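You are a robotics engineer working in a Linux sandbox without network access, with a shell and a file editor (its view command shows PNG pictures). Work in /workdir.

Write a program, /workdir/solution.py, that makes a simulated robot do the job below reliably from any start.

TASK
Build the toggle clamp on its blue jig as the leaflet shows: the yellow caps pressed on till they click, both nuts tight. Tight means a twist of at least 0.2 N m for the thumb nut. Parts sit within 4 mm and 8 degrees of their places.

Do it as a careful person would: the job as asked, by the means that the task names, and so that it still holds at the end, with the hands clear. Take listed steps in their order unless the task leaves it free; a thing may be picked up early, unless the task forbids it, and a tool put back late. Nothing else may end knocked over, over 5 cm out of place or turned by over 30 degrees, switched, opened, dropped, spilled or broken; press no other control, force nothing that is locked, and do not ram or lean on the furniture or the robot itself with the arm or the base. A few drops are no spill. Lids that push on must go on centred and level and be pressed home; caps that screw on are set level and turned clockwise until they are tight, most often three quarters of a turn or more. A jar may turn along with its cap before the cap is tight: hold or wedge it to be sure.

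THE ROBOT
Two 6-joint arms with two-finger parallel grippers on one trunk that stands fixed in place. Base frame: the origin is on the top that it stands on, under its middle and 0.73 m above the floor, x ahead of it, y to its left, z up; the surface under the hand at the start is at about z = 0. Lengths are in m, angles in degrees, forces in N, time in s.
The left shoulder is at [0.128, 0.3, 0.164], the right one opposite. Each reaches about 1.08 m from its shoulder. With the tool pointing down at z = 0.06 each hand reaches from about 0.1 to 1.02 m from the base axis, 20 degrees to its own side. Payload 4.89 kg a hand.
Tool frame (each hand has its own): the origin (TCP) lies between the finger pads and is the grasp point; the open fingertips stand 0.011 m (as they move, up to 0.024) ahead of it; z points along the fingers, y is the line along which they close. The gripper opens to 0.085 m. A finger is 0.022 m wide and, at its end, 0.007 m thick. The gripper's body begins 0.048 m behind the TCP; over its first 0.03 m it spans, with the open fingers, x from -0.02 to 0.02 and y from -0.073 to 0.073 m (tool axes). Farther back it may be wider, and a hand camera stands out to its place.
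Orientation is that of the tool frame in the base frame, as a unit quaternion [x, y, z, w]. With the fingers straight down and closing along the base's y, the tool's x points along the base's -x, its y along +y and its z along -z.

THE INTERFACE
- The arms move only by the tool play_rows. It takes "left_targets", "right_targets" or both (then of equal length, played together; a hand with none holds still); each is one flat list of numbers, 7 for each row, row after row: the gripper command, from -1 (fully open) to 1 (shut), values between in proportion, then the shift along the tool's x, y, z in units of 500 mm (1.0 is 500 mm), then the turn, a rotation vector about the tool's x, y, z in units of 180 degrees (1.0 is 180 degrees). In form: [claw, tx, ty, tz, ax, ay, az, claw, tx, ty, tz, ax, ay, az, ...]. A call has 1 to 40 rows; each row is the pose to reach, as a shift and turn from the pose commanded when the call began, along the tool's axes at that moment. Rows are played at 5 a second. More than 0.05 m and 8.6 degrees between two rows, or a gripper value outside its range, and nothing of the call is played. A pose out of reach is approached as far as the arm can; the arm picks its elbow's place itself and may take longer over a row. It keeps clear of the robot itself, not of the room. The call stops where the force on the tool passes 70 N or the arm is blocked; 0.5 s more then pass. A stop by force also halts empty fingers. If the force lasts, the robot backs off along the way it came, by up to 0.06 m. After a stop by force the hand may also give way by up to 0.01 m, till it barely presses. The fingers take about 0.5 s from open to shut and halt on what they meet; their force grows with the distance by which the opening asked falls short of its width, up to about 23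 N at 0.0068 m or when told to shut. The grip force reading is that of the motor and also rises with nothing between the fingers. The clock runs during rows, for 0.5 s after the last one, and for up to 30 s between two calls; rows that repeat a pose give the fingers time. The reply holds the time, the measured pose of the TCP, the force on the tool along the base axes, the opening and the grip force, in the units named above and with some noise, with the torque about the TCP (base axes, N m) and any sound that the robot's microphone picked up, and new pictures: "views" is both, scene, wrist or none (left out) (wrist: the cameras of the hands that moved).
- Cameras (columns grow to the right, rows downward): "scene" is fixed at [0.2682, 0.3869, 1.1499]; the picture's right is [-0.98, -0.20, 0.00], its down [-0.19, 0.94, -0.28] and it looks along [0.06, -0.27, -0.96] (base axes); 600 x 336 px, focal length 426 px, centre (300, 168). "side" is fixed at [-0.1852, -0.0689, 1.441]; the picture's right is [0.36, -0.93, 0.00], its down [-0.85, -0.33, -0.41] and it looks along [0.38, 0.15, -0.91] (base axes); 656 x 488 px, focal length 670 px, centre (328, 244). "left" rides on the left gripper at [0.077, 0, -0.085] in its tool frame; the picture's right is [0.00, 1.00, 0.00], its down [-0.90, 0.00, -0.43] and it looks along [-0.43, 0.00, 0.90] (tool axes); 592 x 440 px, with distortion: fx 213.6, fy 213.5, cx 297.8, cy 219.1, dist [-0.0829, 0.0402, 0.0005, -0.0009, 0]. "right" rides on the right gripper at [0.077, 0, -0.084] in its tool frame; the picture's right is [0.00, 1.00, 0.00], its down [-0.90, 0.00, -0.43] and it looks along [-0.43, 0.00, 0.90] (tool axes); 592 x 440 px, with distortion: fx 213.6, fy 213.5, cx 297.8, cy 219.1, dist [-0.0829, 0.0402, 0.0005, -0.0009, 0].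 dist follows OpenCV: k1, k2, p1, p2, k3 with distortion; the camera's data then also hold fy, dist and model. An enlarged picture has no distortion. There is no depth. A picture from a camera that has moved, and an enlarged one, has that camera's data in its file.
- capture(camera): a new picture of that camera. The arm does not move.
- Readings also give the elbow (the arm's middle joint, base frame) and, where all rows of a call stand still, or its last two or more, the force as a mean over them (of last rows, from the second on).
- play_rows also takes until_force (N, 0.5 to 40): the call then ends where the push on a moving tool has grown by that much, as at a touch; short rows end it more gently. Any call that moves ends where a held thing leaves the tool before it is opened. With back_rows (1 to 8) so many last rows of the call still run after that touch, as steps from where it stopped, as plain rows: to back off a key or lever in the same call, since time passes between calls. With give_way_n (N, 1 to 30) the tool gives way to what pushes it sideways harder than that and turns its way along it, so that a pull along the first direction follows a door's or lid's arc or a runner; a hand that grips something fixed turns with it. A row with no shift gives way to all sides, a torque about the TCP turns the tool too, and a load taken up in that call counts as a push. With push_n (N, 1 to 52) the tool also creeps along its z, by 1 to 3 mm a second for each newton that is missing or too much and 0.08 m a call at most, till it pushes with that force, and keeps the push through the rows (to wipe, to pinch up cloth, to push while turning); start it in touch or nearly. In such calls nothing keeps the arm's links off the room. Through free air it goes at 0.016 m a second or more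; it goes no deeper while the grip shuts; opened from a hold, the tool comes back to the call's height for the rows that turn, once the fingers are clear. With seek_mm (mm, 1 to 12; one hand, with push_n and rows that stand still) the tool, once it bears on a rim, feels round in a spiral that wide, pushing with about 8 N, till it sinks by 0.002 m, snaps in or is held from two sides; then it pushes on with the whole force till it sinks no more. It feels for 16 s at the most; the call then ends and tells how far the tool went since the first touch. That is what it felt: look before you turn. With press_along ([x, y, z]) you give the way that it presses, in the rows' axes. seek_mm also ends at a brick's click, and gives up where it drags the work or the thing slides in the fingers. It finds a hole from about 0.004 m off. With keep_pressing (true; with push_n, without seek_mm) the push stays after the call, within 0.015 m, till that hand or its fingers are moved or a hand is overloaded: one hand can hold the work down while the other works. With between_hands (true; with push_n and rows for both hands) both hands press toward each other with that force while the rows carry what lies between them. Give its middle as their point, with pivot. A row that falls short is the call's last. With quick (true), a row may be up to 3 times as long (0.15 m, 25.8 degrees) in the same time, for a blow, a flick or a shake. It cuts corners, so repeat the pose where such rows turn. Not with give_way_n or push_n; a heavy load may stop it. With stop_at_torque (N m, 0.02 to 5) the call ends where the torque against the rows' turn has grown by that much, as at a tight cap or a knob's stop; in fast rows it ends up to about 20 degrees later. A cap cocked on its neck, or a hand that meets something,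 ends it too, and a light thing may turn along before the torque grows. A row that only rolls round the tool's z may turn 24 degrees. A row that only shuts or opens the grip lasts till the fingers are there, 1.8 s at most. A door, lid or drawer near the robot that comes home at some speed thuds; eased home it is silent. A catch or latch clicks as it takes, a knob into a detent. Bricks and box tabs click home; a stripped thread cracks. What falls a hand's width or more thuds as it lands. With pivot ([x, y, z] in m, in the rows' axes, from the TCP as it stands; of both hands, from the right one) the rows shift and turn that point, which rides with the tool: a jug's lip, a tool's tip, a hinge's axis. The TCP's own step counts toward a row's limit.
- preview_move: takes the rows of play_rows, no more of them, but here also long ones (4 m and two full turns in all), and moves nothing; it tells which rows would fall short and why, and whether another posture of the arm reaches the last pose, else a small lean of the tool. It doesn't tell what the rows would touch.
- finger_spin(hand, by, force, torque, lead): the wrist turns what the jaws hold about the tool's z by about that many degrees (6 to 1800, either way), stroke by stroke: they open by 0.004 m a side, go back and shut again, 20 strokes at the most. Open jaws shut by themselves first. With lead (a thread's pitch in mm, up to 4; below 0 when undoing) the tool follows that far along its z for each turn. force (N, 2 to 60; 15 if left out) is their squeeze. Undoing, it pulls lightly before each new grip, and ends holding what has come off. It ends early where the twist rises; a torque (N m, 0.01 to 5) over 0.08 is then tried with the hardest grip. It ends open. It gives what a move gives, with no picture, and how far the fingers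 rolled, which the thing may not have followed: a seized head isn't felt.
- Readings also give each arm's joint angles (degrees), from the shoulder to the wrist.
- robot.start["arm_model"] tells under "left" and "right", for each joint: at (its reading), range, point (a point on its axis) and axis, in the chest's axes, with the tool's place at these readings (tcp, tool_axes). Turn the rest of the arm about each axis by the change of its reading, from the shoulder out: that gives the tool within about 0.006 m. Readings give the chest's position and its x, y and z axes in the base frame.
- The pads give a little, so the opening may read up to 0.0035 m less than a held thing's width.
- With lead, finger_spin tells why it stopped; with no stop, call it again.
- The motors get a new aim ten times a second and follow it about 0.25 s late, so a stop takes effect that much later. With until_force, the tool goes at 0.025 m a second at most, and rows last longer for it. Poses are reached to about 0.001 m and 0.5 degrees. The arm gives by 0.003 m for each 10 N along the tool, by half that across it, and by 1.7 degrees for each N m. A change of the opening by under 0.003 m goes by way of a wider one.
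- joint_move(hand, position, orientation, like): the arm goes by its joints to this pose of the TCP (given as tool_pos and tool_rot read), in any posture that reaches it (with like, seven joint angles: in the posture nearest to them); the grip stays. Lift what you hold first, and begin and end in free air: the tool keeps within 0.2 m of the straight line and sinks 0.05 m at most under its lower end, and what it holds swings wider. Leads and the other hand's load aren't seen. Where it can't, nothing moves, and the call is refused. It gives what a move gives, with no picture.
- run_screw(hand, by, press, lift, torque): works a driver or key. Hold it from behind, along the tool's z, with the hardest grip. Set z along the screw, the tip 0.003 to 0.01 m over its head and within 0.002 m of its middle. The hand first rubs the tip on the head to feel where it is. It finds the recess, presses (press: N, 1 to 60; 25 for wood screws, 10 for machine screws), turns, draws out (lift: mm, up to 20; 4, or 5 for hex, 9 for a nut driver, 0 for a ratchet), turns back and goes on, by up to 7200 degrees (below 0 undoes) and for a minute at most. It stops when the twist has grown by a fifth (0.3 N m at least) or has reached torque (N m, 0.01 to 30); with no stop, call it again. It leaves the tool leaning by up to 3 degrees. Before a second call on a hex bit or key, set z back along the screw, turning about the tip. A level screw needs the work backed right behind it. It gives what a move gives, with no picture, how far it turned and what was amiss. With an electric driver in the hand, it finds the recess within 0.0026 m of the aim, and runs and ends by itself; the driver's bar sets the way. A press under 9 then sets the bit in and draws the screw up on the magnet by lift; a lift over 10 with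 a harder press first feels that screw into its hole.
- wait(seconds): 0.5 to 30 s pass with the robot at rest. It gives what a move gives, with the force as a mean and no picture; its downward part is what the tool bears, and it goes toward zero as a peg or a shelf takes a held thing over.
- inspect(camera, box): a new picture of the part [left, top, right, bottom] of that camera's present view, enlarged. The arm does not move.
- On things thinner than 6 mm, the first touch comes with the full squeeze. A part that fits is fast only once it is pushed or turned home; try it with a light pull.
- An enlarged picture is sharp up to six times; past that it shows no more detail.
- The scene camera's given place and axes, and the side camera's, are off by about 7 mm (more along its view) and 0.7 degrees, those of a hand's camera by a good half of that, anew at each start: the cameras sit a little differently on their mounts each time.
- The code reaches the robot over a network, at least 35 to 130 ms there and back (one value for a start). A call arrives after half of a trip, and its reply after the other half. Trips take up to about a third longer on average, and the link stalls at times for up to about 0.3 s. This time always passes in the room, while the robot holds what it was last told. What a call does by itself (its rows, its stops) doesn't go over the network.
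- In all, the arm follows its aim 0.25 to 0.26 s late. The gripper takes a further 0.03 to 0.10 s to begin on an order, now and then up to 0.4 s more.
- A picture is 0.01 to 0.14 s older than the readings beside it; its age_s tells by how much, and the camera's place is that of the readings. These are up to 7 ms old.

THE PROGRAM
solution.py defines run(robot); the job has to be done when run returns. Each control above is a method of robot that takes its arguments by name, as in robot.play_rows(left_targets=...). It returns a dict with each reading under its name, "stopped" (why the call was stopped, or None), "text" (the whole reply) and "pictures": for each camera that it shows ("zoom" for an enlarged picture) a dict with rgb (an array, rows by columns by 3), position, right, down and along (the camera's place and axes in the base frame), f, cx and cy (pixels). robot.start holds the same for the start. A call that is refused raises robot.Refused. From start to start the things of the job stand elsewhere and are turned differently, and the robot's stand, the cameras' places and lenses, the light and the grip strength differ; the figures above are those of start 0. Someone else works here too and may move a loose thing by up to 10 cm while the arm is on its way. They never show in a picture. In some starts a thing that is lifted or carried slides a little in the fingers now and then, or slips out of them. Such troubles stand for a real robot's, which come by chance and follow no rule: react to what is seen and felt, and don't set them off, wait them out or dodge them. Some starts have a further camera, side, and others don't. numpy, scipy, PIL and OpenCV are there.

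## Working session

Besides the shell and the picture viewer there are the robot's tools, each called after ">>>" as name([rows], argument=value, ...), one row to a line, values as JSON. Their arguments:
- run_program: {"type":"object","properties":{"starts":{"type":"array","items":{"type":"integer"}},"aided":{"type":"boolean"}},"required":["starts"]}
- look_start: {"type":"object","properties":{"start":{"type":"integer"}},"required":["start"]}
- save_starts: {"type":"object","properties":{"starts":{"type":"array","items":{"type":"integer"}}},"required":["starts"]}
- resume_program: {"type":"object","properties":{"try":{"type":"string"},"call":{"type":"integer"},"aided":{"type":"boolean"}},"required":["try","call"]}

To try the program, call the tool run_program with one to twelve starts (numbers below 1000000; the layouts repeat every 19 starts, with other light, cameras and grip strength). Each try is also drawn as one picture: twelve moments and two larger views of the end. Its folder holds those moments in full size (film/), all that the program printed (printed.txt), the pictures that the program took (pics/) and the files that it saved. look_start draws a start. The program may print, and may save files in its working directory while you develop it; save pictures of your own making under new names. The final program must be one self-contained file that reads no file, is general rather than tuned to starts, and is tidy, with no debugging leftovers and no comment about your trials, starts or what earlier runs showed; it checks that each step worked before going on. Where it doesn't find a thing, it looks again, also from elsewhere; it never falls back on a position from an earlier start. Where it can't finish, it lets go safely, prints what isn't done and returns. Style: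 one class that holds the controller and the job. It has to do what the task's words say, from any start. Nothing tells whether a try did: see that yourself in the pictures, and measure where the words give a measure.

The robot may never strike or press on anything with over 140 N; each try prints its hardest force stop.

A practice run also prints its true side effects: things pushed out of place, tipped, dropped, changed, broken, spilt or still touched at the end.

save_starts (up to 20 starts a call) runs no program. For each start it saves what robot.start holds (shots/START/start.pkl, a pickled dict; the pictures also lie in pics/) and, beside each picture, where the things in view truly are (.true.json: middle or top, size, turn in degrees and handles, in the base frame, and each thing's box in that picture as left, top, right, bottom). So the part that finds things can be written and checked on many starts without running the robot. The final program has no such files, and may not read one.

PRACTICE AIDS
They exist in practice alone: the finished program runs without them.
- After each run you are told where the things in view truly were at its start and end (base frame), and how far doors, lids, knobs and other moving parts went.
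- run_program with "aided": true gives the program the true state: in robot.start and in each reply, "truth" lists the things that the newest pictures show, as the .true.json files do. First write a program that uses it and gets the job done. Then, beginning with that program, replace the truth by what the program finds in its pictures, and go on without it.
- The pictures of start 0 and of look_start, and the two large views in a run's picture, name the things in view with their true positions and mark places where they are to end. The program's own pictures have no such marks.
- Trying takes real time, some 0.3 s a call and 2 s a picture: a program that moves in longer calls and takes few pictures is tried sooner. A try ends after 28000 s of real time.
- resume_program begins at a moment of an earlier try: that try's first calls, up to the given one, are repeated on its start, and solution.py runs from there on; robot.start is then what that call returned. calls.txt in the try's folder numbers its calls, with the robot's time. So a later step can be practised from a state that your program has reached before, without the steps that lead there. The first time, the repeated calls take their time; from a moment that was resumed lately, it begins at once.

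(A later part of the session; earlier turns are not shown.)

```bash
cd /workdir; cat dev/p3_vision.py
```

```text
# ---------------------------------------------------------------- seeing
# A view holds an undistorted picture, its camera's pose, the gripper that stands in front of it,
# and the known bodies whose edges are not to be taken for those of another part.

UNSEEN = 38


def project(view, points):
    local = apply(inverse(view.camera), points)
    depth = np.maximum(local[..., 2:], 1.0)
    return local[..., :2] / depth * view.f + view.centre, depth[..., 0]


def on_level(view, pixels, z):
    """Where the rays through these pixels meet the height z."""
    rays = np.c_[(np.asarray(pixels, float) - view.centre) / view.f, np.ones(len(pixels))] @ view.camera[:3, :3].T
    eye = view.camera[:3, 3]
    return eye + rays * (z - eye[2]) / np.minimum(rays[:, 2:], -0.3)


def toward_camera(view, part, pose, rise):
    """The pose moved along the line of sight, so that it rises by that much."""
    way = view.camera[:3, 3] - apply(pose, part.centre)
    return shift(*way / way[2] * rise) @ pose


def smoothed(view, step):
    if step not in view.cache:
        view.cache[step] = cv2.GaussianBlur(view.rgb.astype(np.float32), (0, 0), 0.65 * step)
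    return view.cache[step]


def sample(image, pixels):
    pixels = pixels.astype(np.float32)
    return cv2.remap(image, pixels[..., 0], pixels[..., 1], cv2.INTER_LINEAR, borderMode=cv2.BORDER_REPLICATE)


def open_pixels(view):
    """1 where the picture shows the room, 0 at its rim, on the gripper and on the edges of the known bodies."""
    if "open" not in view.cache:
        height, width = view.rgb.shape[:2]
        mask, eye = np.zeros((height, width), np.uint8), view.camera[:3, 3]
        mask[2:-2, 2:-2] = 1
        for solid in view.gripper.solids:
            corners = [(*corner, z) for corner in solid.outline for z in (solid.low[2], solid.high[2])]
            pixels = project(view, apply(view.tool @ solid.frame, corners))[0]
            cv2.fillConvexPoly(mask, cv2.convexHull(np.clip(pixels, -9000, 9000).astype(np.int32)), 0)
        mask = cv2.erode(mask, np.ones((7, 7), np.uint8))
        for part, pose in view.known:
            edges = all_edges(part.solids, apply(inverse(pose), eye))
            edges = edges[in_sight(view, apply(pose, edges[:, :3]), view.known)]
            (starts, depths), (ends, _) = (project(view, apply(pose, edges[:, :3] + reach * edges[:, 3:6])) for reach in (-2, 2))
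            for start, end, depth in zip(starts.round().astype(int).tolist(), ends.round().astype(int).tolist(), depths):
                cv2.line(mask, start, end, 0, int(2.5 + view.f / depth))
        view.cache["open"] = mask
    return view.cache["open"]


def in_sight(view, points, bodies):
    """Which points lie in the picture with neither the gripper nor one of the bodies before them."""
    pixels = project(view, points)[0]
    seen = (pixels > 3).all(1) & (pixels < np.array(view.rgb.shape[1::-1]) - 4).all(1)
    for part, pose in [(view.gripper, view.tool), *bodies]:
        if seen.any():
            seen[seen] = ~hidden(part.solids, pose, points[seen], view.camera[:3, 3])
    return seen


def visible_edges(view, part, pose, others=()):
    """The part's edges that this view shows, and their share of those that an open view would show."""
    eye = view.camera[:3, 3]
    edges = all_edges(part.solids, apply(inverse(pose), eye))
    edges = edges[~hidden(part.solids, pose, apply(pose, edges[:, :3]), eye)]
    seen = in_sight(view, apply(pose, edges[:, :3]), others)
    if view.known:
        seen &= sample(open_pixels(view), project(view, apply(pose, edges[None, :, :3]))[0])[0] > 0
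    return edges[seen], edges[seen, 6].sum() / edges[:, 6].sum()


def nearest_edges(view, pose, edges, reach):
    """Searches across each model edge, reach mm to either side, for an edge in the picture."""
    points = apply(pose, edges[:, :3])
    pixels, depth = project(view, points)
    ways = unit(project(view, points + 0.1 * edges[:, 3:6] @ pose[:3, :3].T)[0] - pixels)
    normals = ways[:, ::-1] * [1, -1]
    scale = view.f / np.median(depth)
    span = min(max(1.3, reach * scale), 40)
    step = max(1, int(span / 7))
    count = int(np.ceil(span / step)) + 2
    across = np.arange(-count, count + 1) * step
    line = pixels[:, None] + normals[:, None] * across[:, None]
    profile = sum(sample(smoothed(view, step), line + ways[:, None] * aside * step) for aside in (-1.5, 0, 1.5)) / 3
    slope = np.linalg.norm(profile[:, 2:] - profile[:, :-2], axis=2) / 2
    before, peak, after = slope[:, :-2], slope[:, 1:-1], slope[:, 2:]
    offsets = across[2:-2] + step * np.clip(0.5 * (before - after) / np.minimum(before - 2 * peak + after, -1e-6), -1, 1)
    contrast = np.where((peak >= before) & (peak > after), peak, 0)
    best = np.arange(len(edges)), (contrast / (contrast + 10) * np.exp(-0.8 * (offsets / span) ** 2)).argmax(1)
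    slant = np.c_[normals, -(normals * (pixels - view.centre)).sum(1) / view.f] * (view.f / scale / depth)[:, None]
    return Record(points=points, offset=offsets[best] / scale, contrast=contrast[best], weight=edges[:, 6],
                  across=slant @ view.camera[:3, :3].T, reach=span / scale, pixel=1 / scale)


def motion_rows(found, pivot):
    """How a shift and a turn about the pivot move the model across its edges in the picture."""
    return np.c_[found.across, np.radians(np.cross(found.points - pivot, found.across))]


def solve_robustly(rows, founds, stiffness, pull):
    """The step that best closes the gaps between model and picture, with outliers set aside."""
    offsets = np.concatenate([found.offset for found in founds])
    trust = np.concatenate([found.weight * found.contrast / (found.contrast + 8) / max(0.3, found.pixel) ** 2
                            for found in founds])
    spread = np.concatenate([np.full(len(found.offset), 0.5 * found.reach) for found in founds])
    step = np.zeros(rows.shape[1])
    for _ in range(4):
        weighted = rows.T * trust / (1 + ((offsets - rows @ step) / spread) ** 2) ** 2
        step = np.linalg.solve(weighted @ rows + stiffness, weighted @ offsets + pull)
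    return step


def refine(part, pose, views, reaches, slack=(20, 20, 20, 30, 30, 30), others=()):
    """Moves the model onto the edges in the views. slack: how far it may be off, along and about its own axes."""
    axes = np.kron(np.eye(2), pose[:3, :3])
    prior = axes @ np.diag(1 / np.array(slack, float) ** 2) @ axes.T
    first, edges = pose, None
    for index, reach in enumerate(reaches):
        if index % 3 == 0:
            edges = [visible_edges(view, part, pose, others)[0] for view in views]
        founds = [nearest_edges(view, pose, seen, reach) for view, seen in zip(views, edges) if len(seen) > 8]
        if not founds:
            break
        pivot = apply(pose, part.centre)
        strayed = np.r_[apply(first, part.centre) - pivot, rotation_vector(first @ inverse(pose))]
        damping = np.diag([0.3, 0.3, 0.3, 0.05, 0.05, 0.05]) * min(reach, 2)
        step = solve_robustly(np.vstack([motion_rows(found, pivot) for found in founds]), founds,
                              prior + damping, prior @ strayed)
        pose = shift(*step[:3]) @ turn(step[3:], pivot) @ pose
    return pose


def edge_support(part, pose, view, others=()):
    """The share of the model's visible edges that the picture bears out, overall and in the worst direction."""
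    edges, share = visible_edges(view, part, pose, others)
    if len(edges) <= 8:
        return 0.0
    found = nearest_edges(view, pose, edges, 0.6)
    near = np.exp(-0.5 * (found.offset / max(0.3, 0.6 * found.pixel)) ** 2)
    borne = near * found.contrast ** 2 / (found.contrast ** 2 + 3 ** 2)
    normals = unit(found.across @ view.camera[:3, :2])
    weights = found.weight * (circle((0, 0), 1)[:20:2] @ normals.T) ** 4
    worst = (weights @ borne / np.maximum(weights.sum(1), 0.03 * found.weight.sum())).min()
    return float(np.sqrt(np.average(borne, weights=found.weight) * worst)) * min(1.0, share / 0.3)


def colour_map(view, colour):
    """How well each pixel has one of the kit's colours, 0 to 255."""
    if colour not in view.cache:
        red, green, blue = smoothed(view, 1).transpose(2, 0, 1)
        top = np.maximum(np.maximum(red, green), blue) + 10
        shade, warmth, chill = top / np.percentile(top[::8, ::8], 70), (np.minimum(red, green) - blue) / top, (blue - red) / top
        yellow, scarlet = ramp(warmth, 0.12, 0.26), ramp((red - green) / top, 0.3, 0.45)
        match = {"yellow": yellow * (1 - scarlet), "red": scarlet, "blue": ramp(chill, 0.15, 0.28),
                 "black": (1 - yellow) * (1 - scarlet) * ramp(shade, 0.85, 0.6),
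                 "steel": ramp(warmth, 0.4, 0.25) * (1 - scarlet) * ramp(chill, 0.4, 0.25) * ramp(shade, 0.2, 0.35)}
        view.cache.update({name: (255 * value).astype(np.uint8) for name, value in match.items()})
    return view.cache[colour]


def colour_probes(part, colour, pose, count):
    """Points just inside the part that should show this colour. Steel counts only on top, where it mirrors no colours."""
    faces = part.probes[colour]
    upward = faces[:, 3:] @ pose[2, :3]
    faces = faces[upward > (0.8 * upward.max() if colour == "steel" else 0.4)]
    return (faces[:, :3] - 2 * faces[:, 3:])[np.linspace(0, len(faces) - 1, count).astype(int)]


def colour_support(part, pose, view, others=()):
    """How well the picture has the part's plain colours, and no foreign one, where the part should be: 0 to 1."""
    support, image = 1.0, smoothed(view, 1)
    body = apply(pose, part.points[::1 + len(part.points) // 150])
    foreign = sum(sample(colour_map(view, colour), project(view, body[None])[0])[0] / 255
                  for colour in {"yellow", "red"} - set(part.probes))
    support *= ramp(np.mean(foreign * in_sight(view, body, others)), 0.55, 0.25)
    for colour in part.probes:
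        points = apply(pose, colour_probes(part, colour, pose, 100))
        glare = sample(image, project(view, points[None])[0])[0].min(1) > 210
        points = points[in_sight(view, points, others) & ~(glare & (colour == "yellow"))]
        if len(points) < 8:
            support *= 0.8
            continue
        pixels, depth = project(view, points[None])
        steps = np.eye(2) * 0.8 * view.f / np.median(depth)
        texture = np.linalg.norm([sample(image, pixels + step) - sample(image, pixels - step) for step in steps], axis=(0, 3))
        support *= min(1.0, sample(colour_map(view, colour), pixels).mean() / 165) * ramp(np.median(texture) - part.grain, 42, 0)
    return support


def likeness(part, pose, view, others=()):
    return edge_support(part, pose, view, others) * colour_support(part, pose, view, others)


def cue_maps(view, window, cell, z):
    """Maps of a level window of the room: how clearly an edge in each of 8 directions, and each colour, shows."""
    key = (*window, cell, z)
    if key not in view.cache:
        x0, y0, columns, rows = window
        ys, xs = (np.mgrid[:2 * rows, :2 * columns] - 0.5) * cell / 2
        pixels, depth = project(view, np.dstack([xs + x0, ys + y0, np.full(xs.shape, z)]))
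        image = sample(smoothed(view, max(1, int(cell / 2 * view.f / np.median(depth)))), pixels)
        dx, dy = (cv2.Sobel(image, cv2.CV_32F, *order) / 8 for order in ((1, 0), (0, 1)))
        xx, yy, xy = (np.einsum("ijk,ijk->ij", a, b) for a, b in ((dx, dx), (dy, dy), (dx, dy)))
        power, shown = xx + yy + 1e-6, sample(open_pixels(view), pixels) > 0
        clear = 255 * np.sqrt(power) / (np.sqrt(power) + 3)
        maps = {colour: sample(colour_map(view, colour), pixels) for colour in ("yellow", "red", "blue", "black", "steel")}
        for way in range(8):
            c, s = np.float32([np.cos(way * np.pi / 8), np.sin(way * np.pi / 8)])
            maps[way] = (clear * ((xx * s * s + yy * c * c - 2 * xy * s * c) / power) ** 4).astype(np.uint8)
        view.cache[key] = {cue: cv2.dilate(np.where(shown, value, UNSEEN), np.ones((2, 2), np.uint8))[1::2, 1::2].copy()
                           for cue, value in maps.items()}
    return view.cache[key]


def scope_round(middle, reach, cell):
    """Where a search looks: on the level of a point and this far round it, in steps of cell."""
    return Record(middle=np.array(middle, float), reach=reach, cell=cell)


def all_tilts(part):
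    """Tilts that are spread evenly over the ways in which a part can lie, short of standing on end."""
    angles = np.linspace(0, 180, 9) if part.period == 0 else np.degrees(np.arccos(np.linspace(1, -1, 70)))
    tilts = [apply(turn(137.5 * index * Z), angle * X) for index, angle in enumerate(angles)]
    return [tilt for tilt in tilts if np.ptp(part.points @ turn(tilt)[2, :3]) < 35 + part.radius / 2]


def match_outline(view, part, tilt, scope):
    """Poses of a part that lies at this tilt within the scope, the best first, found by sliding its cues about."""
    (height, width), level, cell = view.rgb.shape[:2], scope.middle[2], scope.cell
    corners = on_level(view, [(0, 0), (width, 0), (0, height), (width, height)], level)[:, :2]
    corners = np.clip(corners, scope.middle[:2] - scope.reach, scope.middle[:2] + scope.reach)
    low = corners.min(0) // cell * cell
    columns, rows = ((corners.max(0) - low) // cell).astype(int)
    if min(columns, rows) * cell < 40:
        return
    lying = turn(tilt) @ shift(*-part.centre)
    lying = shift(z=level - apply(lying, part.points)[:, 2].min()) @ lying
    eye = part.centre + 1000 * lying[2, :3]
    edges = all_edges(part.solids, eye)
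    edges = edges[~hidden(part.solids, np.eye(4), edges[:, :3], eye) & (np.abs(edges[:, 3:6] @ lying[2, :3]) < 0.8)]
    parallels = np.abs(edges[:, 3:6] @ edges[:, 3:6].T) ** 16 @ edges[:, 6] ** 2
    share = np.cumsum(edges[:, 6] ** 2 / np.sqrt(parallels))
    edges = edges[np.searchsorted(share, (np.arange(90) + 0.5) * share[-1] / 90)]
    probes = [(colour, point) for colour in part.probes
              for point in colour_probes(part, colour, lying, 12 if colour == "steel" else 30)]
    period, margin = part.period if abs(lying[2, 2]) > 0.999 else 360, int(part.radius / cell) + 2
    best, best_yaw, padded = np.zeros((rows, columns), np.uint16), np.zeros((rows, columns)), {}
    for yaw in np.arange(0, max(period, 1), min(15, np.degrees(1.8 * cell / part.radius))):
        pose = turn(yaw * Z) @ lying
        points, ways = apply(pose, [*edges[:, :3], *(point for _, point in probes)]), edges[:, 3:6] @ pose[:3, :3].T
        cues = (np.round(np.arctan2(ways[:, 1], ways[:, 0]) * 8 / np.pi) % 8).tolist() + [colour for colour, _ in probes]
        total = np.zeros((rows, columns), np.uint16)
        for (column, row, z), cue in zip((np.round(points / (cell, cell, 4)).astype(int) + (margin, margin, 0)).tolist(), cues):
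            if (z, cue) not in padded:
                cue_map = cue_maps(view, (*low, columns, rows), cell, 4 * z)[cue]
                padded[z, cue] = np.pad(cue_map, margin, constant_values=UNSEEN).astype(np.uint16)
            total += padded[z, cue][row:row + rows, column:column + columns]
        best_yaw[total > best] = yaw
        np.maximum(best, total, out=best)
    peaks = np.argwhere(best == cv2.dilate(best, np.ones((7, 7), np.uint8)))
    for row, column in peaks[np.argsort(-1.0 * best[tuple(peaks.T)])][:40]:
        yield shift(*(low + cell * np.array([column, row]))) @ turn(best_yaw[row, column] * Z) @ lying


def calibrate_camera(jig, pose, views):
    """Fits the level jig's pose and the error of the camera's mount together. Returns both."""
    mount, first = inverse(views[0].nominal) @ views[0].camera, pose
    prior = np.diag(1 / np.array([20, 20, 0.005, 0.001, 0.001, 5, 6, 6, 6, 1, 1, 1]) ** 2)
    for reach in (12, 10, 8, 6, 5, 4, 3, 2, 1.5, 1, 0.7, 0.5, 0.5):
        pivot, founds, rows = apply(pose, jig.centre), [], []
        for view in views:
            edges = visible_edges(view, jig, pose)[0]
            if len(edges) > 8:
                founds.append(nearest_edges(view, pose, edges, reach))
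                camera_rows = motion_rows(founds[-1], view.camera[:3, 3]) @ np.kron(np.eye(2), view.camera[:3, :3])
                rows.append(np.c_[motion_rows(founds[-1], pivot), -camera_rows])
        if not founds:
            break
        strayed = np.r_[apply(first, jig.centre) - pivot, rotation_vector(first @ inverse(pose)),
                        -mount[:3, 3], -rotation_vector(mount)]
        step = solve_robustly(np.vstack(rows), founds, prior, prior @ strayed)
        pose = shift(*step[:3]) @ turn(step[3:6], pivot) @ pose
        mount = mount @ shift(*step[6:9]) @ turn(step[9:])
        for view in views:
            view.camera = view.nominal @ mount
    return pose, mount
```

```bash
cd /workdir; cat dev/p4_reach.py; sed -n 1,300p dev/p5_job.py
```

```text
# ---------------------------------------------------------------- reaching

DETOUR, MOST_LEAN = 14, 68


def arm_figures(model, chest):
    """The lengths of an arm, from the robot's own description of it."""
    points, axes = 1000 * (np.array(model["point"]) + chest), np.array(model["axis"])
    tcp = 1000 * (np.array(model["tcp"]) + chest)

    def span(a, b):
        return length(np.cross(points[b] - points[a], axes[1]))
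    offset = (points[5] - points[0]) @ axes[1]
    return Record(base=points[0], side=np.sign(offset), offset=abs(offset), upper=span(1, 3), fore=span(3, 4),
                  wrist=abs((points[6] - points[5]) @ axes[5]), hand=abs((tcp - points[5]) @ axes[6]))


def posture(arm, tool):
    """The arm's elbow-up posture for a tool pose, or None where there is none."""
    wrist = tool[:3, 3] - arm.hand * tool[:3, 2]
    radius = length((wrist - arm.base)[:2])
    if radius < arm.offset + 25:
        return None
    bearing = heading(wrist - arm.base) - arm.side * np.degrees(np.arcsin(arm.offset / radius))
    ahead = np.array([np.cos(np.radians(bearing)), np.sin(np.radians(bearing)), 0])
    aside = np.array([-ahead[1], ahead[0], 0])
    link = np.cross(tool[:3, 2], aside)
    if length(link) < 0.35:
        return None
    link = unit(link)
    out, up = (wrist - arm.wrist * link - arm.base) @ np.array([ahead, Z]).T
    bend = np.arccos(np.clip((out ** 2 + up ** 2 - arm.upper ** 2 - arm.fore ** 2) / (2 * arm.upper * arm.fore), -1, 1))
    if not 12 < np.degrees(bend) < 160:
        return None
    lean = np.arctan2(out, up) - np.arctan2(arm.fore * np.sin(bend), arm.upper + arm.fore * np.cos(bend))
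    roll = np.degrees(np.arctan2(np.cross(-link, tool[:3, 0]) @ tool[:3, 2], -link @ tool[:3, 0]))
    return Record(bearing=bearing, roll=roll, wrist=wrist, link=link, inward=arm.side * aside,
                  elbow=arm.base + arm.upper * (np.sin(lean) * ahead + np.cos(lean) * Z),
                  knuckle=arm.base + out * ahead + up * Z)


def spheres(*capsules):
    """Rows of centre and radius that fill the capsules."""
    counts = [capsule[3] for capsule in capsules]
    starts, ends = (np.repeat([(*capsule[end], capsule[2]) for capsule in capsules], counts, axis=0) for end in (0, 1))
    return starts + (ends - starts) * np.array([[index / max(1, count - 1)] for count in counts for index in range(count)])


def arm_spheres(arm, tool, joints):
    """The arm as three sets of spheres: base to elbow, the forearm, and the wrist with the hand."""
    base, inward, elbow, knuckle = arm.base, joints.inward, joints.elbow, joints.knuckle
    inner = spheres((base - 140 * Z, base - 110 * Z, 74, 2), (base - 70 * Z, base + 15 * Z, 62, 4),
                    (base, base + 150 * inward, 62, 6), (base + 138 * inward, elbow + 138 * inward, 56, 13),
                    (elbow + 150 * inward, elbow, 62, 5))
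    middle = spheres((elbow + 7 * inward, knuckle + 7 * inward, 48, 12), (knuckle, knuckle + 145 * inward, 46, 5))
    fixtures = apply(tool, [(0, 0, -85), (0, -50, -55), (0, 50, -55), (55, 0, -100), (82, 0, -90), (-48, 0, -85)])
    outer = spheres((knuckle + arm.offset * inward, joints.wrist + 20 * joints.link, 44, 4),
                    (joints.wrist - 15 * tool[:3, 2], fixtures[0], 42, 7), (fixtures[1], fixtures[2], 24, 4),
                    (fixtures[3], fixtures[4], 22, 2), (fixtures[5], fixtures[5], 26, 1), (tool[:3, 3], tool[:3, 3], 24, 1))
    return inner, middle, outer


def gap(first, second):
    return float((cdist(first[:, :3], second[:, :3]) - first[:, 3:] - second[:, 3]).min())


def straight(start, end, step, turn_step=7.0, pivot=(0, 0, 0)):
    """Poses along a straight line, the start left out. The turn is about the pivot, given in the tool frame."""
    way, spin = apply(end, pivot) - apply(start, pivot), rotation_vector(end @ inverse(start))
    count = max(1, int(np.ceil(max(length(way) / step, length(spin) / turn_step))))
    return [shift(*(way * part)) @ turn(spin * part, apply(start, pivot)) @ start for part in np.arange(1, count + 1) / count]


def sweep(arm, start, end):
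    """Poses along an arc round the arm's base, with the hand turning the way that its last joint allows."""
    first, last = posture(arm, start), posture(arm, end)
    if first is None or last is None:
        return straight(start, end, 40)
    yaw = wrap(last.bearing - first.bearing) - (last.roll - first.roll)
    rest = rotation_vector(inverse(start) @ turn(-yaw * Z) @ end)
    a, b = start[:3, 3] - arm.base, end[:3, 3] - arm.base
    swing = wrap(heading(b) - heading(a))
    b = apply(turn(-swing * Z), b)
    distance = length(b - a) + np.radians(abs(swing)) * max(length(a[:2]), length(b[:2]))
    count = max(1, int(np.ceil(max(distance / 44, (abs(yaw) + length(rest)) / 8))))
    return [placed_at(turn(yaw * part * Z) @ start @ turn(rest * part), arm.base + apply(turn(swing * part * Z), a + (b - a) * part))
            for part in np.arange(1, count + 1) / count]


def hand_down(point, yaw=0.0, pitch=0.0):
    """The tool pointing down at a point; at yaw 0 its camera looks ahead, and pitch turns the camera downward."""
    return shift(*point) @ turn(yaw * Z) @ turn((180 + pitch) * Y)


def hand_boxes(width, opening):
    """Half of a hand that shuts from an opening to a width, as boxes: from x, to x, from y, to y and up to z."""
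    tip, half = tip_reach(width), opening / 2
    return [(-11, 11, width / 2, half + 7, tip), (-8, 8, width / 2, half + 13.5, tip - 6),
            (-20, 20, 0, max(half + 31, 62), tip - 38), (-75, 104, 0, 30, -66), (-46, 46, 0, 46, -72)]


def hand_gap(points, width, opening):
    """The least distance from points in the tool frame to the hand, 6 at the most."""
    x, y, z = points[points[:, 2] < 30].T
    y = np.abs(y)
    return min(functools.reduce(np.maximum, (x0 - x, x - x1, y0 - y, y - y1, z - end)).min(initial=6)
               for x0, x1, y0, y1, end in hand_boxes(width, opening))


def alike(part, pose):
    """The poses in which the part looks the same."""
    return pose @ part.symmetries


def apart(part, first, second):
    """How far the part has to move at most from one pose to the other."""
    if part.period == 0:
        axis = part.centre + part.radius * np.array([Z, -Z])
        return np.linalg.norm(apply(first, axis) - apply(second, axis), axis=1).max()
    points = part.points[::20]
    return min(np.linalg.norm(apply(first, points) - apply(pose, points), axis=1).max() for pose in alike(part, second))


def holds(part):
    """The ways to hold a part, the best first. Each has the part's pose in the tool frame and tells if it suits fitting."""
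    ways = []
    for (rank, grip), flip, pitch, slide, shy in itertools.product(
            enumerate(part.grips), (0, 180) if part.period else (0,), range(-180, 180, 15), (0, 7, -7), (0, 2, 3.5)):
        tool = grip.frame @ turn(flip * Z) @ turn(pitch * Y) @ shift(slide, 0, grip.depth - shy - tip_reach(grip.width))
        fits = grip.fits and (pitch == slide == 0 if part.name == "nut" else abs(pitch) <= 30)
        cost = min(rank, 3) + flip / 120 + (abs(pitch) / 4 if fits else DETOUR) + abs(slide) / 2.5 + shy ** 2 / 1.5
        ways.append(Record(held=inverse(tool), width=grip.width, fits=fits, cost=cost))
    return sorted(ways, key=lambda way: way.cost)


def set_upright(part, way):
    """The pose over level ground at which a part held this way is best let go to end upright, and its cost."""
    tool = inverse(way.held)
    hand = apply(tool, [(x, y, end) for x0, x1, _, y1, end in hand_boxes(way.width, way.width + 12)
                        for x in (x0, x1) for y in (y1, -y1)])
    slant, axis = angle_between(-tool[:3, 2], Z), unit(np.cross(Z, tool[:3, 2]))
    choices = []
    for tilt in np.linspace(max(0, slant - MOST_LEAN + 1), slant, 12):
        pose = turn(tilt * axis) @ shift(*-part.centre)
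        bottom = (part.points @ pose[2, :3]).min()
        fall = max(0, bottom + 1.5 - (hand @ pose[2, :3]).min())
        choices.append((shift(z=fall - bottom - pose[2, 3]) @ pose, (tilt / 15) ** 2 + (slant - tilt) / 15 + fall / 2))
    return min(choices, key=lambda choice: choice[1])


# ---------------------------------------------------------------- the job

SIDES = {"left": 1, "right": -1}
OTHER = {"left": "right", "right": "left"}
OPEN = 85
MARGIN, ROBOT_MARGIN = 6.0, 17.0
HOVER = 55
THREAD_PITCH, THREAD_LENGTH = 1.25, 7.5
NUT_TORQUE, LEAST_TORQUE = 0.3, 0.23
LENS = shift(77, 0, -85) @ turn(-25.5 * Y) @ turn(90 * Z)
POLE = spheres(((0, 0, 10), (0, 0, 50), 50, 2), ((-20, 0, 100), (48, 0, 100), 32, 3), ((-8, 0, 90), (-170, 0, 740), 28, 22),
               ((-130, -40, 850), (-130, 40, 850), 65, 2))

# The workplace in the jig's frame: raised flats as middle, half size and height, then the walls and the leaflet.
FLATS = [((30, 60.5), (380, 160), BOARD_TOP), ((30, 37.4), (134.4, 96.9), JIG_TOP)]
SIDE_WALL, BACK_WALL, LEAFLET_END, LEAFLET_FOOT = -595, 437, -40, 237

# The leaflet's steps: the part, its height over the jig, how far above that it first meets its pins, and what locates it.
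STEPS = [("foot", foot_shape, 0, 9, [("jig", LEFT_STUD), ("jig", RIGHT_STUD)]),
         ("arm", arm_shape, 5, 40, [("foot", LEFT_STUD), ("jig", 0.8 * ARM_END)]),
         ("link", link_shape, 5, 40, [("foot", RIGHT_STUD), ("jig", LINK_PIN)]),
         ("handle", handle_shape, 15, 19, [("arm", ARM_PIN), ("link", LINK_PIN)]),
         ("left cap", cap_shape, 27, 9, [("arm", ARM_PIN)]),
         ("right cap", cap_shape, 27, 9, [("link", LINK_PIN)]),
         ("strap", strap_shape, 17, 28, [("foot", LEFT_STUD), ("foot", RIGHT_STUD)]),
         ("left nut", nut_shape, 33.2, 11.8, [("foot", LEFT_STUD)]),
         ("right nut", nut_shape, 33.2, 11.8, [("foot", RIGHT_STUD)])]


class ClampBuilder:
    """Finds the kit with the hand cameras and puts the clamp together, part by part."""

    def __init__(self, robot):
        self.robot, self.reading = robot, robot.start
        chest = np.array(robot.start["chest position"])
        self.arm = {hand: arm_figures(robot.start["arm_model"][hand], chest) for hand in SIDES}
        self.aim = {hand: self.tool(hand) for hand in SIDES}
        self.jaws = dict.fromkeys(SIDES, OPEN)
        self.mount = dict.fromkeys(SIDES, np.eye(4))
        self.hand, self.load = "right", None
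        self.jig = Record(name="jig", part=jig_shape(), pose=None, fitted=True)
        shapes = {make: make() for _, make, *_ in STEPS}
        self.things = [Record(name=name, part=shapes[make], level=level, rise=rise, anchors=anchors, pose=None, fitted=False,
                              strayed=False) for name, make, level, rise, anchors in STEPS]
        self.named = {thing.name: thing for thing in [self.jig, *self.things]}
        self.parked = {hand: self.arm_at(hand, self.parking(hand)) for hand in SIDES}
        self.mirages, self.barred, self.slack, self.snapped = [], [], [], False

    # ------------------------------------------------------------ moving

    def call(self, control, **arguments):
        reply = getattr(self.robot, control)(**arguments)
        if "left_tool_pos" in reply:
            self.reading = reply
        for sound in re.findall(r"snap|click|pop", str(reply.get("heard"))):
            self.snapped = sound != "pop"
        return reply

    def tool(self, hand=None):
        hand = hand or self.hand
        pose = shift(*1000 * np.array(self.reading[hand + "_tool_pos"]))
        pose[:3, :3] = Rotation.from_quat(self.reading[hand + "_tool_rot"]).as_matrix()
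        return pose

    def width(self):
        return 1000 * self.reading[self.hand + "_gripper_width"]

    def rows(self, poses):
        """The poses as the working hand's rows."""
        rows, spin = [], np.zeros(3)
        for pose in poses:
            step = inverse(self.aim[self.hand]) @ pose
            vector = rotation_vector(step)
            spin = min((vector, vector - 360 * unit(vector)), key=lambda other: length(other - spin))
            rows += [1 - 2 * self.jaws[self.hand] / OPEN, *step[:3, 3] / 500, *spin / 180]
        return {self.hand + "_targets": list(map(float, rows))}

    def reachable(self, poses):
        """Whether the robot itself finds that it can follow the poses. Rows can't express a full turn, so it asks up to there."""
        turned = np.cumsum([length(rotation_vector(inverse(a) @ b)) for a, b in zip([self.aim[self.hand], *poses], poses)])
        poses = poses[:np.searchsorted(turned, 330)]
        return "short" not in self.call("preview_move", **self.rows(poses[::-1 - len(poses) // 40][::-1]))["text"]

    def play(self, poses, **options):
        """Plays the poses as rows. Returns why the arm stopped early, or None."""
        hand = self.hand
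        for first in range(0, len(poses), 20):
            batch = poses[first:first + 20]
            reply = self.call("play_rows", **self.rows(batch), **options)
            stopped = reply["stopped"] or ("out of reach" if "short by" in reply["text"] else None)
            if "row's line" in str(stopped):
                line = [pose for a, b in zip([self.aim[hand], *batch], batch) for pose in [a, *straight(a, b, 0.1)]]
                self.aim[hand] = min(line, key=lambda pose: length((pose - self.tool())[:3, 3]))
            else:
                self.aim[hand] = self.tool() if stopped else batch[-1]
            if self.load and ("left the tool" in str(stopped) or not self.holding(self.load.width)):
                self.lose_load()
                return "the hand is empty"
            if stopped:
                return stopped
        return None

    def set_jaws(self, opening):
        self.jaws[self.hand] = opening
        self.play([self.aim[self.hand]])

    def parking(self, hand):
        return hand_down(self.arm[hand].base + (320, -135 * SIDES[hand], 440))

    def arm_at(self, hand, tool):
        """An arm as spheres. Where its posture is unknown, its base stands for it."""
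        joints = posture(self.arm[hand], tool)
        return np.c_[[self.arm[hand].base], [200]] if joints is None else np.vstack(arm_spheres(self.arm[hand], tool, joints))

    def clearance(self, hand, tool, other_arm):
        """The room that the arm has to spare from itself, the other arm and the furniture; below zero where it can't go."""
        joints = posture(self.arm[hand], tool)
        if joints is None or abs(joints.roll) > 168 or abs(joints.bearing) > 160:
            return -100.0
        inner, middle, outer = arm_spheres(self.arm[hand], tool, joints)
        moving = np.vstack([inner[6:], middle, outer])
        gaps = [min(gap(outer, inner), gap(outer[7:], middle[:11]), gap(moving, other_arm)) - ROBOT_MARGIN,
                gap(moving, POLE), (moving[:-1, 2] - moving[:-1, 3]).min()]
        if self.load:
            carried = apply(tool @ self.load.held, self.load.thing.part.points[::60])
            gaps.append(gap(np.c_[carried, np.zeros(len(carried))], np.vstack([inner, other_arm, POLE])))
        if self.jig.pose is not None:
            (x, y, _), z, radius = apply(inverse(self.jig.pose), moving[:, :3]).T, moving[:, 2], moving[:, 3]
            leaflet = np.maximum.reduce([0.866 * (LEAFLET_FOOT - y) + 0.5 * z, x - LEAFLET_END, z - 270])
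            gaps += [(np.minimum(x - SIDE_WALL, BACK_WALL - y) - radius).min() - 3, (leaflet - radius)[:-1].min()]
        return min(gaps)

    def safe_height(self, tool):
        """The height at which a hand turned like this, and what it holds, pass over everything on the bench."""
        lowest = (gripper_shape(round(self.width())).points @ tool[2, :3]).min()
        if self.load:
            lowest = min(lowest, (apply(self.load.held, self.load.thing.part.points) @ tool[2, :3]).min())
        tops = [apply(pose, part.points)[:, 2].max() for part, pose in self.bodies()]
        return max([58.0, *tops]) + 12 - lowest

    def routes(self, goal):
        """Lists of poses that lead over the things on the bench to the goal with the arm clear."""
        hand, arm, start = self.hand, self.arm[self.hand], self.aim[self.hand]
        room = functools.partial(self.clearance, hand, other_arm=self.arm_at(OTHER[hand], self.aim[OTHER[hand]]))
        if room(goal) < MARGIN / 2:
            return
        height, least = max(self.safe_height(start), self.safe_height(goal)), min(MARGIN / 2, room(start)) - 2

        def way_out(pose):
            rise = max(0, height - pose[2, 3])
            up = max([shift(z=rise) @ pose, pose @ shift(z=rise / min(pose[2, 2], -0.5))], key=lambda up: min(room(up), 12))
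            out = max([up] + [shift(*way) @ up for way in circle((0, 0), 70)[::5]], key=lambda out: min(room(out), 25))
            return [pose] + (straight(pose, up, 30) if rise else []) + (straight(up, out, 35) if out is not up else [])
        leaving, arriving = way_out(start), way_out(goal)[::-1]
        hubs = [hand_down(arm.base + (x, -y * SIDES[hand], z), yaw)
                for x, y, z in ((330, 230, 0), (380, 120, 160), (300, 380, 60)) for yaw in (0, 90, -90)]
        for stops in [[]] + [[hub] for hub in hubs]:
            stops = [leaving[-1], *stops, arriving[0]]
            poses = leaving[1:] + [pose for a, b in zip(stops, stops[1:]) for pose in sweep(arm, a, b)] + arriving[1:]
            if all(room(pose) > least for pose in poses):
                yield poses

    def travel(self, goal, onward=()):
        """Moves through free air to the goal, if the onward poses are in reach from there. Returns whether it got there."""
        for tolerance in (2.5, 5):
            poses = next((poses for poses in itertools.islice(self.routes(goal), 3) if self.reachable([*poses, *onward])), None)
            if poses is None or self.play(poses + [goal]):
                return False
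            error = inverse(goal) @ self.tool()
            if length(error[:3, 3]) < tolerance and length(rotation_vector(error)) < tolerance / 2.5:
                # The arm lands with some scatter, so one reading corrects the commanded pose only in part.
                self.aim[self.hand] = goal @ shift(*0.3 * error[:3, 3]) @ turn(0.3 * rotation_vector(error))
                return True
            self.aim[self.hand] = self.tool()
        return False

    def glide(self, goal, step=10.0, **options):
        """A short straight move. Returns why the arm stopped early, or None."""
        return self.play(straight(self.aim[self.hand], goal, step), **options)

    def park(self):
        goal = self.parking(self.hand)
        return length((self.aim[self.hand] - goal)[:3, 3]) < 20 or self.travel(goal)

    def use(self, hand):
        """Makes this the working hand, with the other one parked."""
        self.hand = OTHER[hand]
        if not self.park():
            raise RuntimeError(f"the {self.hand} arm could not be parked")
        self.hand = hand

    # ------------------------------------------------------------ the bench

    def ground(self, points, grow=0.0):
        """The height of the table, the board or the jig under the points."""
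        local = apply(inverse(self.jig.pose), points)[:, :2]
        return np.max([top * (np.abs(local - middle) < np.add(half, grow)).all(1) for middle, half, top in FLATS], axis=0)

    def bodies(self, but=None):
        """The shape and pose of each thing that is known to lie on the bench."""
        return [(thing.part, thing.pose) for thing in self.named.values() if thing.pose is not None and thing is not but]

    def clamp(self):
        """The shape and pose of the jig and of each part that is fitted."""
        return [(thing.part, thing.pose) for thing in self.named.values() if thing.fitted]

    def surroundings(self, point, but):
        """Points on the ground and on the other things round a point."""
        grid = np.vstack([np.mgrid[-40:41:2.5, -40:41:2.5].reshape(2, -1).T, np.mgrid[-150:151:9, -150:151:9].reshape(2, -1).T])
        grid = np.c_[grid + point[:2], np.zeros(len(grid))]
        grid[:, 2] = self.ground(grid, 2.5)
        things = np.vstack([apply(pose, part.points) for part, pose in self.bodies(but)])
        things = things[(things[:, 2] > self.ground(things) + 1) & (np.abs(things - point) < 150).all(1)]
        return Record(ground=grid, things=things)

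    def overlaps(self, thing, pose):
        """Whether the part would take up the room of another one, whose pose is only roughly known while it is loose."""
        points, middle = apply(pose, thing.part.points[::1 + len(thing.part.points) // 200]), apply(pose, thing.part.centre)
        for other in self.things:
            if other is not thing and other.pose is not None \
                    and length(apply(other.pose, other.part.centre) - middle) < other.part.radius + thing.part.radius:
                gaps = cdist(points, apply(other.pose, other.part.points)).min(1)
                if (gaps < 2.5).mean() > 0.5 or not other.fitted and (gaps < 5).mean() > 0.35:
                    return True
        return False

    def seat(self, thing):
        """Where the part belongs, by the parts that locate it."""
        hosts = [(self.named[host], flat(point)) for host, point in thing.anchors]
        found = np.array([apply(host.pose if host.fitted else self.seat(host), point) for host, point in hosts])
        drawn = np.array([point for _, point in hosts]) * (len(hosts) > 1)
        yaw = heading(found[-1] - found[0]) - heading(drawn[-1] - drawn[0])
        return shift(*found.mean(0)[:2], JIG_TOP + thing.level) @ turn(yaw * Z) @ shift(*-drawn.mean(0))

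    # ------------------------------------------------------------ looking

    def look(self, point, radius):
        """An enlarged picture of the room round a point."""
        lens, tool = self.robot.start["pictures"][self.hand], self.tool()
        local, size = apply(inverse(tool @ LENS), point), np.array(lens["rgb"].shape[1::-1])
        half = size / size[1] * np.clip(lens["f"] * radius / local[2], size[1] / 12, size[1] / 2)
        middle = np.clip(local[:2] / local[2] * lens["f"] + (lens["cx"], lens["cy"]), half, size - half)
        box = np.r_[middle - half, middle + half].round().tolist()
        picture = self.call("inspect", camera=self.hand, box=box)["pictures"]["zoom"]
        axes = Rotation.from_matrix(np.c_[picture["right"], picture["down"], picture["along"]])
        tool[:3, :3] = axes.as_matrix() @ LENS[:3, :3].T
        return Record(rgb=picture["rgb"], f=picture["f"], centre=np.array([picture["cx"], picture["cy"]]) - 0.5, cache={}, known=[],
                      nominal=tool @ LENS, camera=tool @ LENS @ self.mount[self.hand], tool=tool,
                      gripper=gripper_shape(round(self.width())))

    def look_from(self, point, radius, distance, yaw, pitch=0):
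        """Looks at a point from this side, or from the nearest that the hand can take. Returns the view, or None."""
        back = shift(0.18 * distance - LENS[0, 3], 0, -distance - LENS[2, 3])
        for aside, lean in itertools.product((0, 30, -30, 180, 60, -60, 90, -90, 135, -135), (0, -15, 15)):
            if self.travel(hand_down(point, yaw + aside, pitch + lean) @ back):
                return self.look(point, radius)
        return None

    def find_jig(self):
        jig, scope = self.jig.part, scope_round((0, 0, BOARD_TOP), np.inf, 4)
        for hand, point in (("right", (330, 0, 0)), ("left", (330, 200, 0)), ("right", (330, -250, 0)), ("right", (450, 0, 0))):
            self.use(hand)
            view = self.look_from(point, 400, 420, 0)
            poses = [refine(jig, pose, [view], (8, 6, 4, 3, 2, 2), (20, 20, 3, 0.5, 0.5, 10))
                     for pose in itertools.islice(match_outline(view, jig, 0 * Z, scope) if view else [], 4)]
            for pose in sorted(poses, key=lambda pose: -likeness(jig, pose, view))[:1]:
                if likeness(jig, pose, view) > 0.4:
                    return shift(*pose[:2, 3], JIG_TOP) @ turn(heading(pose[:3, 0]) * Z)
        raise RuntimeError("the jig was not found")

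    def survey(self, nudge=(0, 0)):
        """Views of the working hand's side of the bench."""
        side, ahead = SIDES[self.hand], heading(self.jig.pose[:3, 1])
        points = [apply(self.jig.pose, (30 - side * out + nudge[0], 35 + nudge[1], -20)) for out in (30, 190, 350)]
        views = [self.look_from(point, 215, 370, ahead + 90 * side) for point in points]
        return [view for view in views if view]

    def calibrate(self, far_views):
        """Learns how the working hand's camera sits on its mount, from views of the jig."""
        jig, ahead = self.jig, heading(self.jig.pose[:3, 1])
        views = [self.look_from(apply(jig.pose, (x, y, 0)), 90, 195, ahead + yaw * SIDES[self.hand], pitch)
                 for x, y, yaw, pitch in ((30, 50, 140, -10), (-10, 30, 60, 12), (30, 20, 0, -25), (70, 50, -70, 12))]
        views = [view for view in views if view]
        if len(views) >= 3:
            jig.pose, self.mount[self.hand] = calibrate_camera(jig.part, jig.pose, views + far_views)
        if len(views) < 3 or min(edge_support(jig.part, jig.pose, view) for view in views) < 0.4:
            raise RuntimeError(f"the {self.hand} camera's views of the jig don't agree")

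    def discount_fitted(self, views):
        """Keeps the edges of the labels, the jig and the fitted parts from being taken for a loose part's in these views."""
        for view in views:
            if not view.known:
                view.known, view.cache = [(labels_shape(), self.jig.pose), *self.clamp()], {}

    def sightings(self, part, view, tilts, scope):
        """Rough poses at which the view seems to show the part, each set down. The leaflet's pictures don't count."""
        def possible(pose):
            points = apply(pose, part.points[::1 + len(part.points) // 60])
```

```bash
cd /workdir; sed -n 300,560p dev/p5_job.py
```

```text
            points = apply(pose, part.points[::1 + len(part.points) // 60])
            x, y, _ = apply(inverse(self.jig.pose), points).T
            return (((x < LEAFLET_END - 30) & (y > LEAFLET_FOOT)).mean() < 0.15 and in_sight(view, points, ()).mean() > 0.6
                    and colour_support(part, pose, view) > 0.4)
        poses = [pose for tilt in tilts for pose in itertools.islice(
            filter(possible, match_outline(view, part, tilt, scope)), 1 if len(tilts) > 20 else 2 if any(tilt) else 4)]
        sightings = []
        for pose in poses:
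            low = toward_camera(view, part, pose, self.misfit(part, pose))
            high = self.lowered(view, part, toward_camera(view, part, low, 40))
            sightings += [low, high] if high[2, 3] > low[2, 3] + 6 else [low]
        return sightings

    def lowered(self, view, part, pose):
        """The pose moved down the line of sight till the part meets the ground or the clamp."""
        for _ in range(5):
            step = self.misfit(part, pose)
            pose = toward_camera(view, part, pose, step)
            if step > -1.5:
                break
        return pose

    def air_under(self, points):
        """How far each point is above the ground or from the clamp and the jig's posts."""
        gaps = points[:, 2] - self.ground(points, 3)
        if gaps.max() > 0 and self.ground(points, 30).max() == JIG_TOP:
            rests = np.vstack([apply(pose, part.points) for part, pose in self.clamp()])
            gaps = np.minimum(gaps, cKDTree(rests[rests[:, 2] > JIG_TOP + 1]).query(points)[0] - 1.5)
        return gaps

    def misfit(self, part, pose):
        """How far a part would have to rise, or to sink (below zero), to come to rest."""
        points = apply(pose, part.points[::1 + len(part.points) // 800])
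        return max(0.0, (self.ground(points, -3) - points[:, 2]).max()) - max(0.0, self.air_under(points).min())

    def doubt(self, part, pose, tolerance):
        """1 for a part that could rest like this, more for one that is sunk, afloat or out of balance."""
        points = apply(pose, part.points[::1 + len(part.points) // 800])
        gaps = self.air_under(points)
        feet = cv2.convexHull(points[gaps < max(0, gaps.min()) + 6, :2].astype(np.float32))
        overhang = -cv2.pointPolygonTest(feet, tuple(points.mean(0)[:2]), True)
        return 1 + (self.misfit(part, pose) / tolerance) ** 2 + min(1.0, max(0, overhang - 4) / 15) ** 2

    def credit(self, thing, pose, views):
        """How well the views bear out this pose of a loose part, and whether the part could lie like that."""
        if self.overlaps(thing, pose):
            return 0.0
        borne = np.mean([likeness(thing.part, pose, view, self.clamp()) for view in views])
        return borne / self.doubt(thing.part, pose, 12 if len(views) == 1 else 5)

    def candidates(self, part, view, views, stage):
        """Poses of a part that a view suggests, each with its likeness in all views that show it.

        The stages try the part upright, then fallen over, then at any tilt on the jig, then at any tilt anywhere.
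        """
        def fitted(pose, view):
            return refine(part, pose, [view], (5, 4, 3, 2, 1.5, 1), (10, 10, 3, 10, 10, 10))
        if (part.name, stage) not in view.cache:
            view.cache[part.name, stage] = found = []
            tilts = [part.leans, part.falls, all_tilts(part), all_tilts(part)][stage]
            scope = scope_round(apply(self.jig.pose, (30, 37, 6)), 175, 2.5) if stage == 2 else scope_round(5 * Z, np.inf, 2.5)
            for pose in self.sightings(part, view, tilts, scope):
                pose = fitted(pose, view)
                if likeness(part, pose, view) > 0.25:
                    pose = fitted(toward_camera(view, part, pose, self.misfit(part, pose)), view)
                    scores = [likeness(part, pose, view, self.clamp())]
                    scores += [likeness(part, fitted(pose, other), other, self.clamp()) for other in views
                               if other is not view and visible_edges(other, part, pose)[1] > 0.8] or [0.7 * scores[0]]
                    found.append((pose, np.mean(scores) / self.doubt(part, pose, 12)))
        return view.cache[part.name, stage]

    def search(self, thing, views):
        """The likeliest pose of a loose part in wide views, or None."""
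        part, best, best_rank = thing.part, None, 0
        self.discount_fitted(views)
        for stage, enough in enumerate((0.62, 0.45, 0.38, 0)):
            for view in views:
                for pose, score in self.candidates(part, view, views, stage) if best_rank < 0.65 else ():
                    refuted = sum(seen is part and length(apply(pose, part.centre) - at) < 25 for seen, at in self.mirages)
                    rank = score * (0.85 if stage else 1) * 0.7 ** refuted
                    if score > 0.27 and rank > best_rank and not self.overlaps(thing, pose):
                        best, best_rank = pose, rank
            if best_rank > enough:
                break
        return best

    def take_stock(self, views):
        """Finds all loose parts anew, the large ones first."""
        loose = [thing for thing in self.things if not thing.fitted]
        for thing in loose:
            thing.pose = None
        for thing in sorted(loose, key=lambda thing: ("handle", "foot", "arm", "link", "nut", "cap", "strap").index(thing.part.name)):
            thing.pose = self.search(thing, views)

    def ranked_fits(self, thing, poses, views):
        """Fits a loose part to close views from each of the poses. Returns pairs of pose and credit, the best first."""
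        self.discount_fitted(views)
        fits = [refine(thing.part, pose, views, (5, 4, 3, 2, 1.5, 1, 0.7, 0.5), (10, 10, 5, 15, 15, 15), self.clamp())
                for pose in poses]
        return sorted(((pose, self.credit(thing, pose, views)) for pose in fits), key=lambda fit: -fit[1])

    def best_fit(self, thing, poses, views):
        """The best fit from these poses and from their look-alikes, and its credit."""
        part, pose = thing.part, self.ranked_fits(thing, poses, views)[0][0]
        turns = [0 * Z, 180 * Z, 180 * pose[:3, 0], 12 * X, -12 * X, 12 * Y, -12 * Y]
        return self.ranked_fits(thing, [turn(vector, apply(pose, part.centre)) @ pose for vector in turns], views)[0]

    def guesses(self, thing, view):
        """The poses that a close view suggests for a part that may lie in any way round its last known place."""
        part, (x, y, z) = thing.part, apply(thing.pose, thing.part.centre)
        level = max(self.ground(np.array([[x, y, z]]))[0], z - 15)
        poses = self.sightings(part, view, part.leans + part.falls + all_tilts(part), scope_round((x, y, level), part.radius + 45, 1.5))
        return [toward_camera(view, part, pose, self.misfit(part, pose) + rise)
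                for pose, _ in self.ranked_fits(thing, poses, [view])[:6] for rise in (0, 8)]

    def examine(self, thing):
        """Looks closely at where a loose part was last seen, twice if in doubt. Returns the views, if the part is there."""
        part, middle = thing.part, apply(thing.pose, thing.part.centre)
        plan = self.plan(thing)
        nearest = min(SIDES, key=lambda hand: abs(length((middle - self.arm[hand].base)[:2]) - 450) - 150 * (hand == self.hand))
        self.use(plan.hand if plan else nearest)
        yaw = heading(-plan.pick[:3, 0]) if plan else 0
        aside = np.copysign(100, wrap(heading(-self.aim[self.hand][:3, 0]) - yaw))
        views, poses, score = [], [], 0
        for side in (yaw + aside, yaw - aside / 4):
            view = self.look_from(apply(thing.pose, part.centre), part.radius + 35, 170 + part.radius, side, -12)
            if view is None:
                break
            views.append(view)
            pose, score = self.best_fit(thing, [thing.pose], views)
            if score < 0.68:
                poses += self.guesses(thing, view)
                pose, score = self.best_fit(thing, [pose, *poses], views)
            if score > 0.3:
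                thing.pose = toward_camera(view, part, pose, self.misfit(part, pose) * (len(views) == 1))
            if not 0.3 < score < 0.68:
                break
        if score > 0.42:
            return views
        self.mirages.append((part, middle))
        return None

    def locate(self, thing):
        """Finds a loose part: where it was, then round there, then all over the bench. Returns close views of it."""
        for attempt in range(thing.strayed, 5):
            if attempt == 1 and thing.pose is not None:
                view = self.look_from(apply(thing.pose, thing.part.centre), 190, 330, heading(-self.aim[self.hand][:3, 0]))
                thing.pose = self.search(thing, [view] if view else [])
            elif attempt:
                views = []
                for hand in (self.hand, OTHER[self.hand]):
                    self.use(hand)
                    views += self.survey([(0, 0), (0, 0), (70, -70), (-70, 50)][attempt - 1])
                self.take_stock(views)
            close_views = thing.pose is not None and self.examine(thing)
            if close_views:
                thing.strayed = False
                return close_views
        raise RuntimeError(f"the {thing.name} was not found")

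    # ------------------------------------------------------------ planning

    def hand_cost(self, hand, tool, width, around):
        """How awkward it is to have the hand there with its jaws round this width; infinite where it can't be."""
        lean = np.degrees(np.arccos(min(1.0, -tool[2, 2])))
        if lean > MOST_LEAN or any(by == hand and length((pose - tool)[:3, 3]) < 12
                                   and length(rotation_vector(inverse(pose) @ tool)) < 20 for by, pose in self.barred):
            return np.inf
        floor, things = (hand_gap(apply(inverse(tool), points), width, width + 7) for points in (around.ground, around.things))
        if min(floor, things) < 0.8:
            return np.inf
        room = np.inf
        for back in (0, HOVER, 90):
            room = min(room, self.clearance(hand, tool @ shift(z=-back), self.parked[OTHER[hand]]))
            if room < MARGIN:
                return np.inf
        return lean / 10 + max(0, 30 - room) ** 2 / 50 + max(0, 5 - things)

    def wrist_cost(self, hand, tool):
        """A small cost for rolling the wrist from where it is now."""
        now, then = (posture(self.arm[hand], pose) for pose in (self.aim[hand], tool))
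        return abs(then.roll - now.roll) / 200 if now and then else 0.0

    def best_tool(self, hand, tools, width, around):
        """The handiest of these tool poses, and its cost."""
        costs = [self.hand_cost(hand, tool, width, around) for tool in tools]
        costs = [cost + self.wrist_cost(hand, tool) if cost < np.inf else cost for cost, tool in zip(costs, tools)]
        return tools[np.argmin(costs)], min(costs)

    def handiest(self, hand, part, pose, way, around):
        """The best tool pose for holding a part at this pose in this way, and its cost."""
        if part.period == 0:
            # Grips on a round part are set level, and square to the edges that it may lie against.
            level = np.cross(Z, pose[:3, 2]) if abs(pose[2, 2]) < 0.97 else self.jig.pose[:3, 0]
            pose = pose @ turn(heading(level @ pose[:3, :3]) * Z)
        return self.best_tool(hand, [variant @ inverse(way.held) for variant in alike(part, pose)], way.width, around)

    def plan(self, thing):
        """The best way to pick a part up: so that the same hand can fit it, else so that it can be laid down better."""
        part, seat = thing.part, self.seat(thing)
        here, there = (self.surroundings(apply(pose, part.centre), thing) for pose in (thing.pose, seat))
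        best, least = None, np.inf
        for way in holds(part):
            if way.cost >= least or part.period and (thing.pose[2, :3] @ way.held[2, :3]) > 0:
                continue
            for hand in SIDES:
                pick, cost = self.handiest(hand, part, thing.pose, way, here)
                cost += way.cost + 2 * (hand != self.hand)
                if cost >= least:
                    continue
                place, onward = self.handiest(hand, part, seat, way, there) if way.fits else set_upright(part, way)
                if cost + onward < least and hand_gap(apply(way.held, part.points), way.width + 2, way.width + 7) > 0:
                    least = cost + onward
                    best = Record(hand=hand, pick=pick, place=place, width=way.width, fits=way.fits, cost=least)
        return best

    def free_spots(self, part):
        """Points on the board, the roomiest and nearest first."""
        spots = apply(self.jig.pose, [(30 + side * out, y, BOARD_TOP - JIG_TOP)
                                      for side in (1, -1) for out in range(190, 320, 30) for y in range(-30, 160, 30)])
        taken = np.vstack([apply(pose, body.points[::10]) for body, pose in self.bodies()])
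        room = cdist(spots[:, :2], taken[:, :2]).min(1) - part.radius
        way = np.linalg.norm((spots - self.aim[self.hand][:3, 3])[:, :2], axis=1)
        return spots[np.argsort(way / 25 - np.minimum(room, 45))][:20]

    # ------------------------------------------------------------ handling

    def holding(self, width):
        return abs(self.width() - width + 1) < 4

    def lose_load(self):
        """Notes that the part has left the fingers, and where to look for it first."""
        load, self.load, self.jaws[self.hand] = self.load, None, OPEN
        part, pose = load.thing.part, self.tool() @ load.held
        for place in (load.origin, self.seat(load.thing)):
            if length((apply(pose, part.centre) - apply(place, part.centre))[:2]) < 40:
                load.thing.pose = place
                return
        points = apply(pose, part.points)
        load.thing.pose, load.thing.strayed = shift(z=(self.ground(points) - points[:, 2]).max()) @ pose, True

    def pick(self, thing):
        """Finds a loose part and grips it. Returns whether it is in the hand and can be fitted as it is held."""
        part, views, steady = thing.part, self.locate(thing), False
        for _ in range(12):
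            plan = self.plan(thing)
            if plan is None:
                return False
            self.use(plan.hand)
            above = plan.pick @ shift(z=-HOVER)
            step = inverse(self.aim[self.hand]) @ above
            if steady and length(step[:3, 3]) < 15 and length(rotation_vector(step)) < 20 and self.reachable([above, plan.pick]):
                if self.grasp(thing, plan):
                    return plan.fits
                break
            if not self.travel(above, [plan.pick]):
                self.barred.append((plan.hand, plan.pick))
                continue
            views = [*views[-2:], self.look(apply(thing.pose, part.centre), part.radius + 12)]
            pose, score = self.best_fit(thing, [thing.pose], views)
            if min(score, self.credit(thing, pose, views[-1:])) < 0.38:
```

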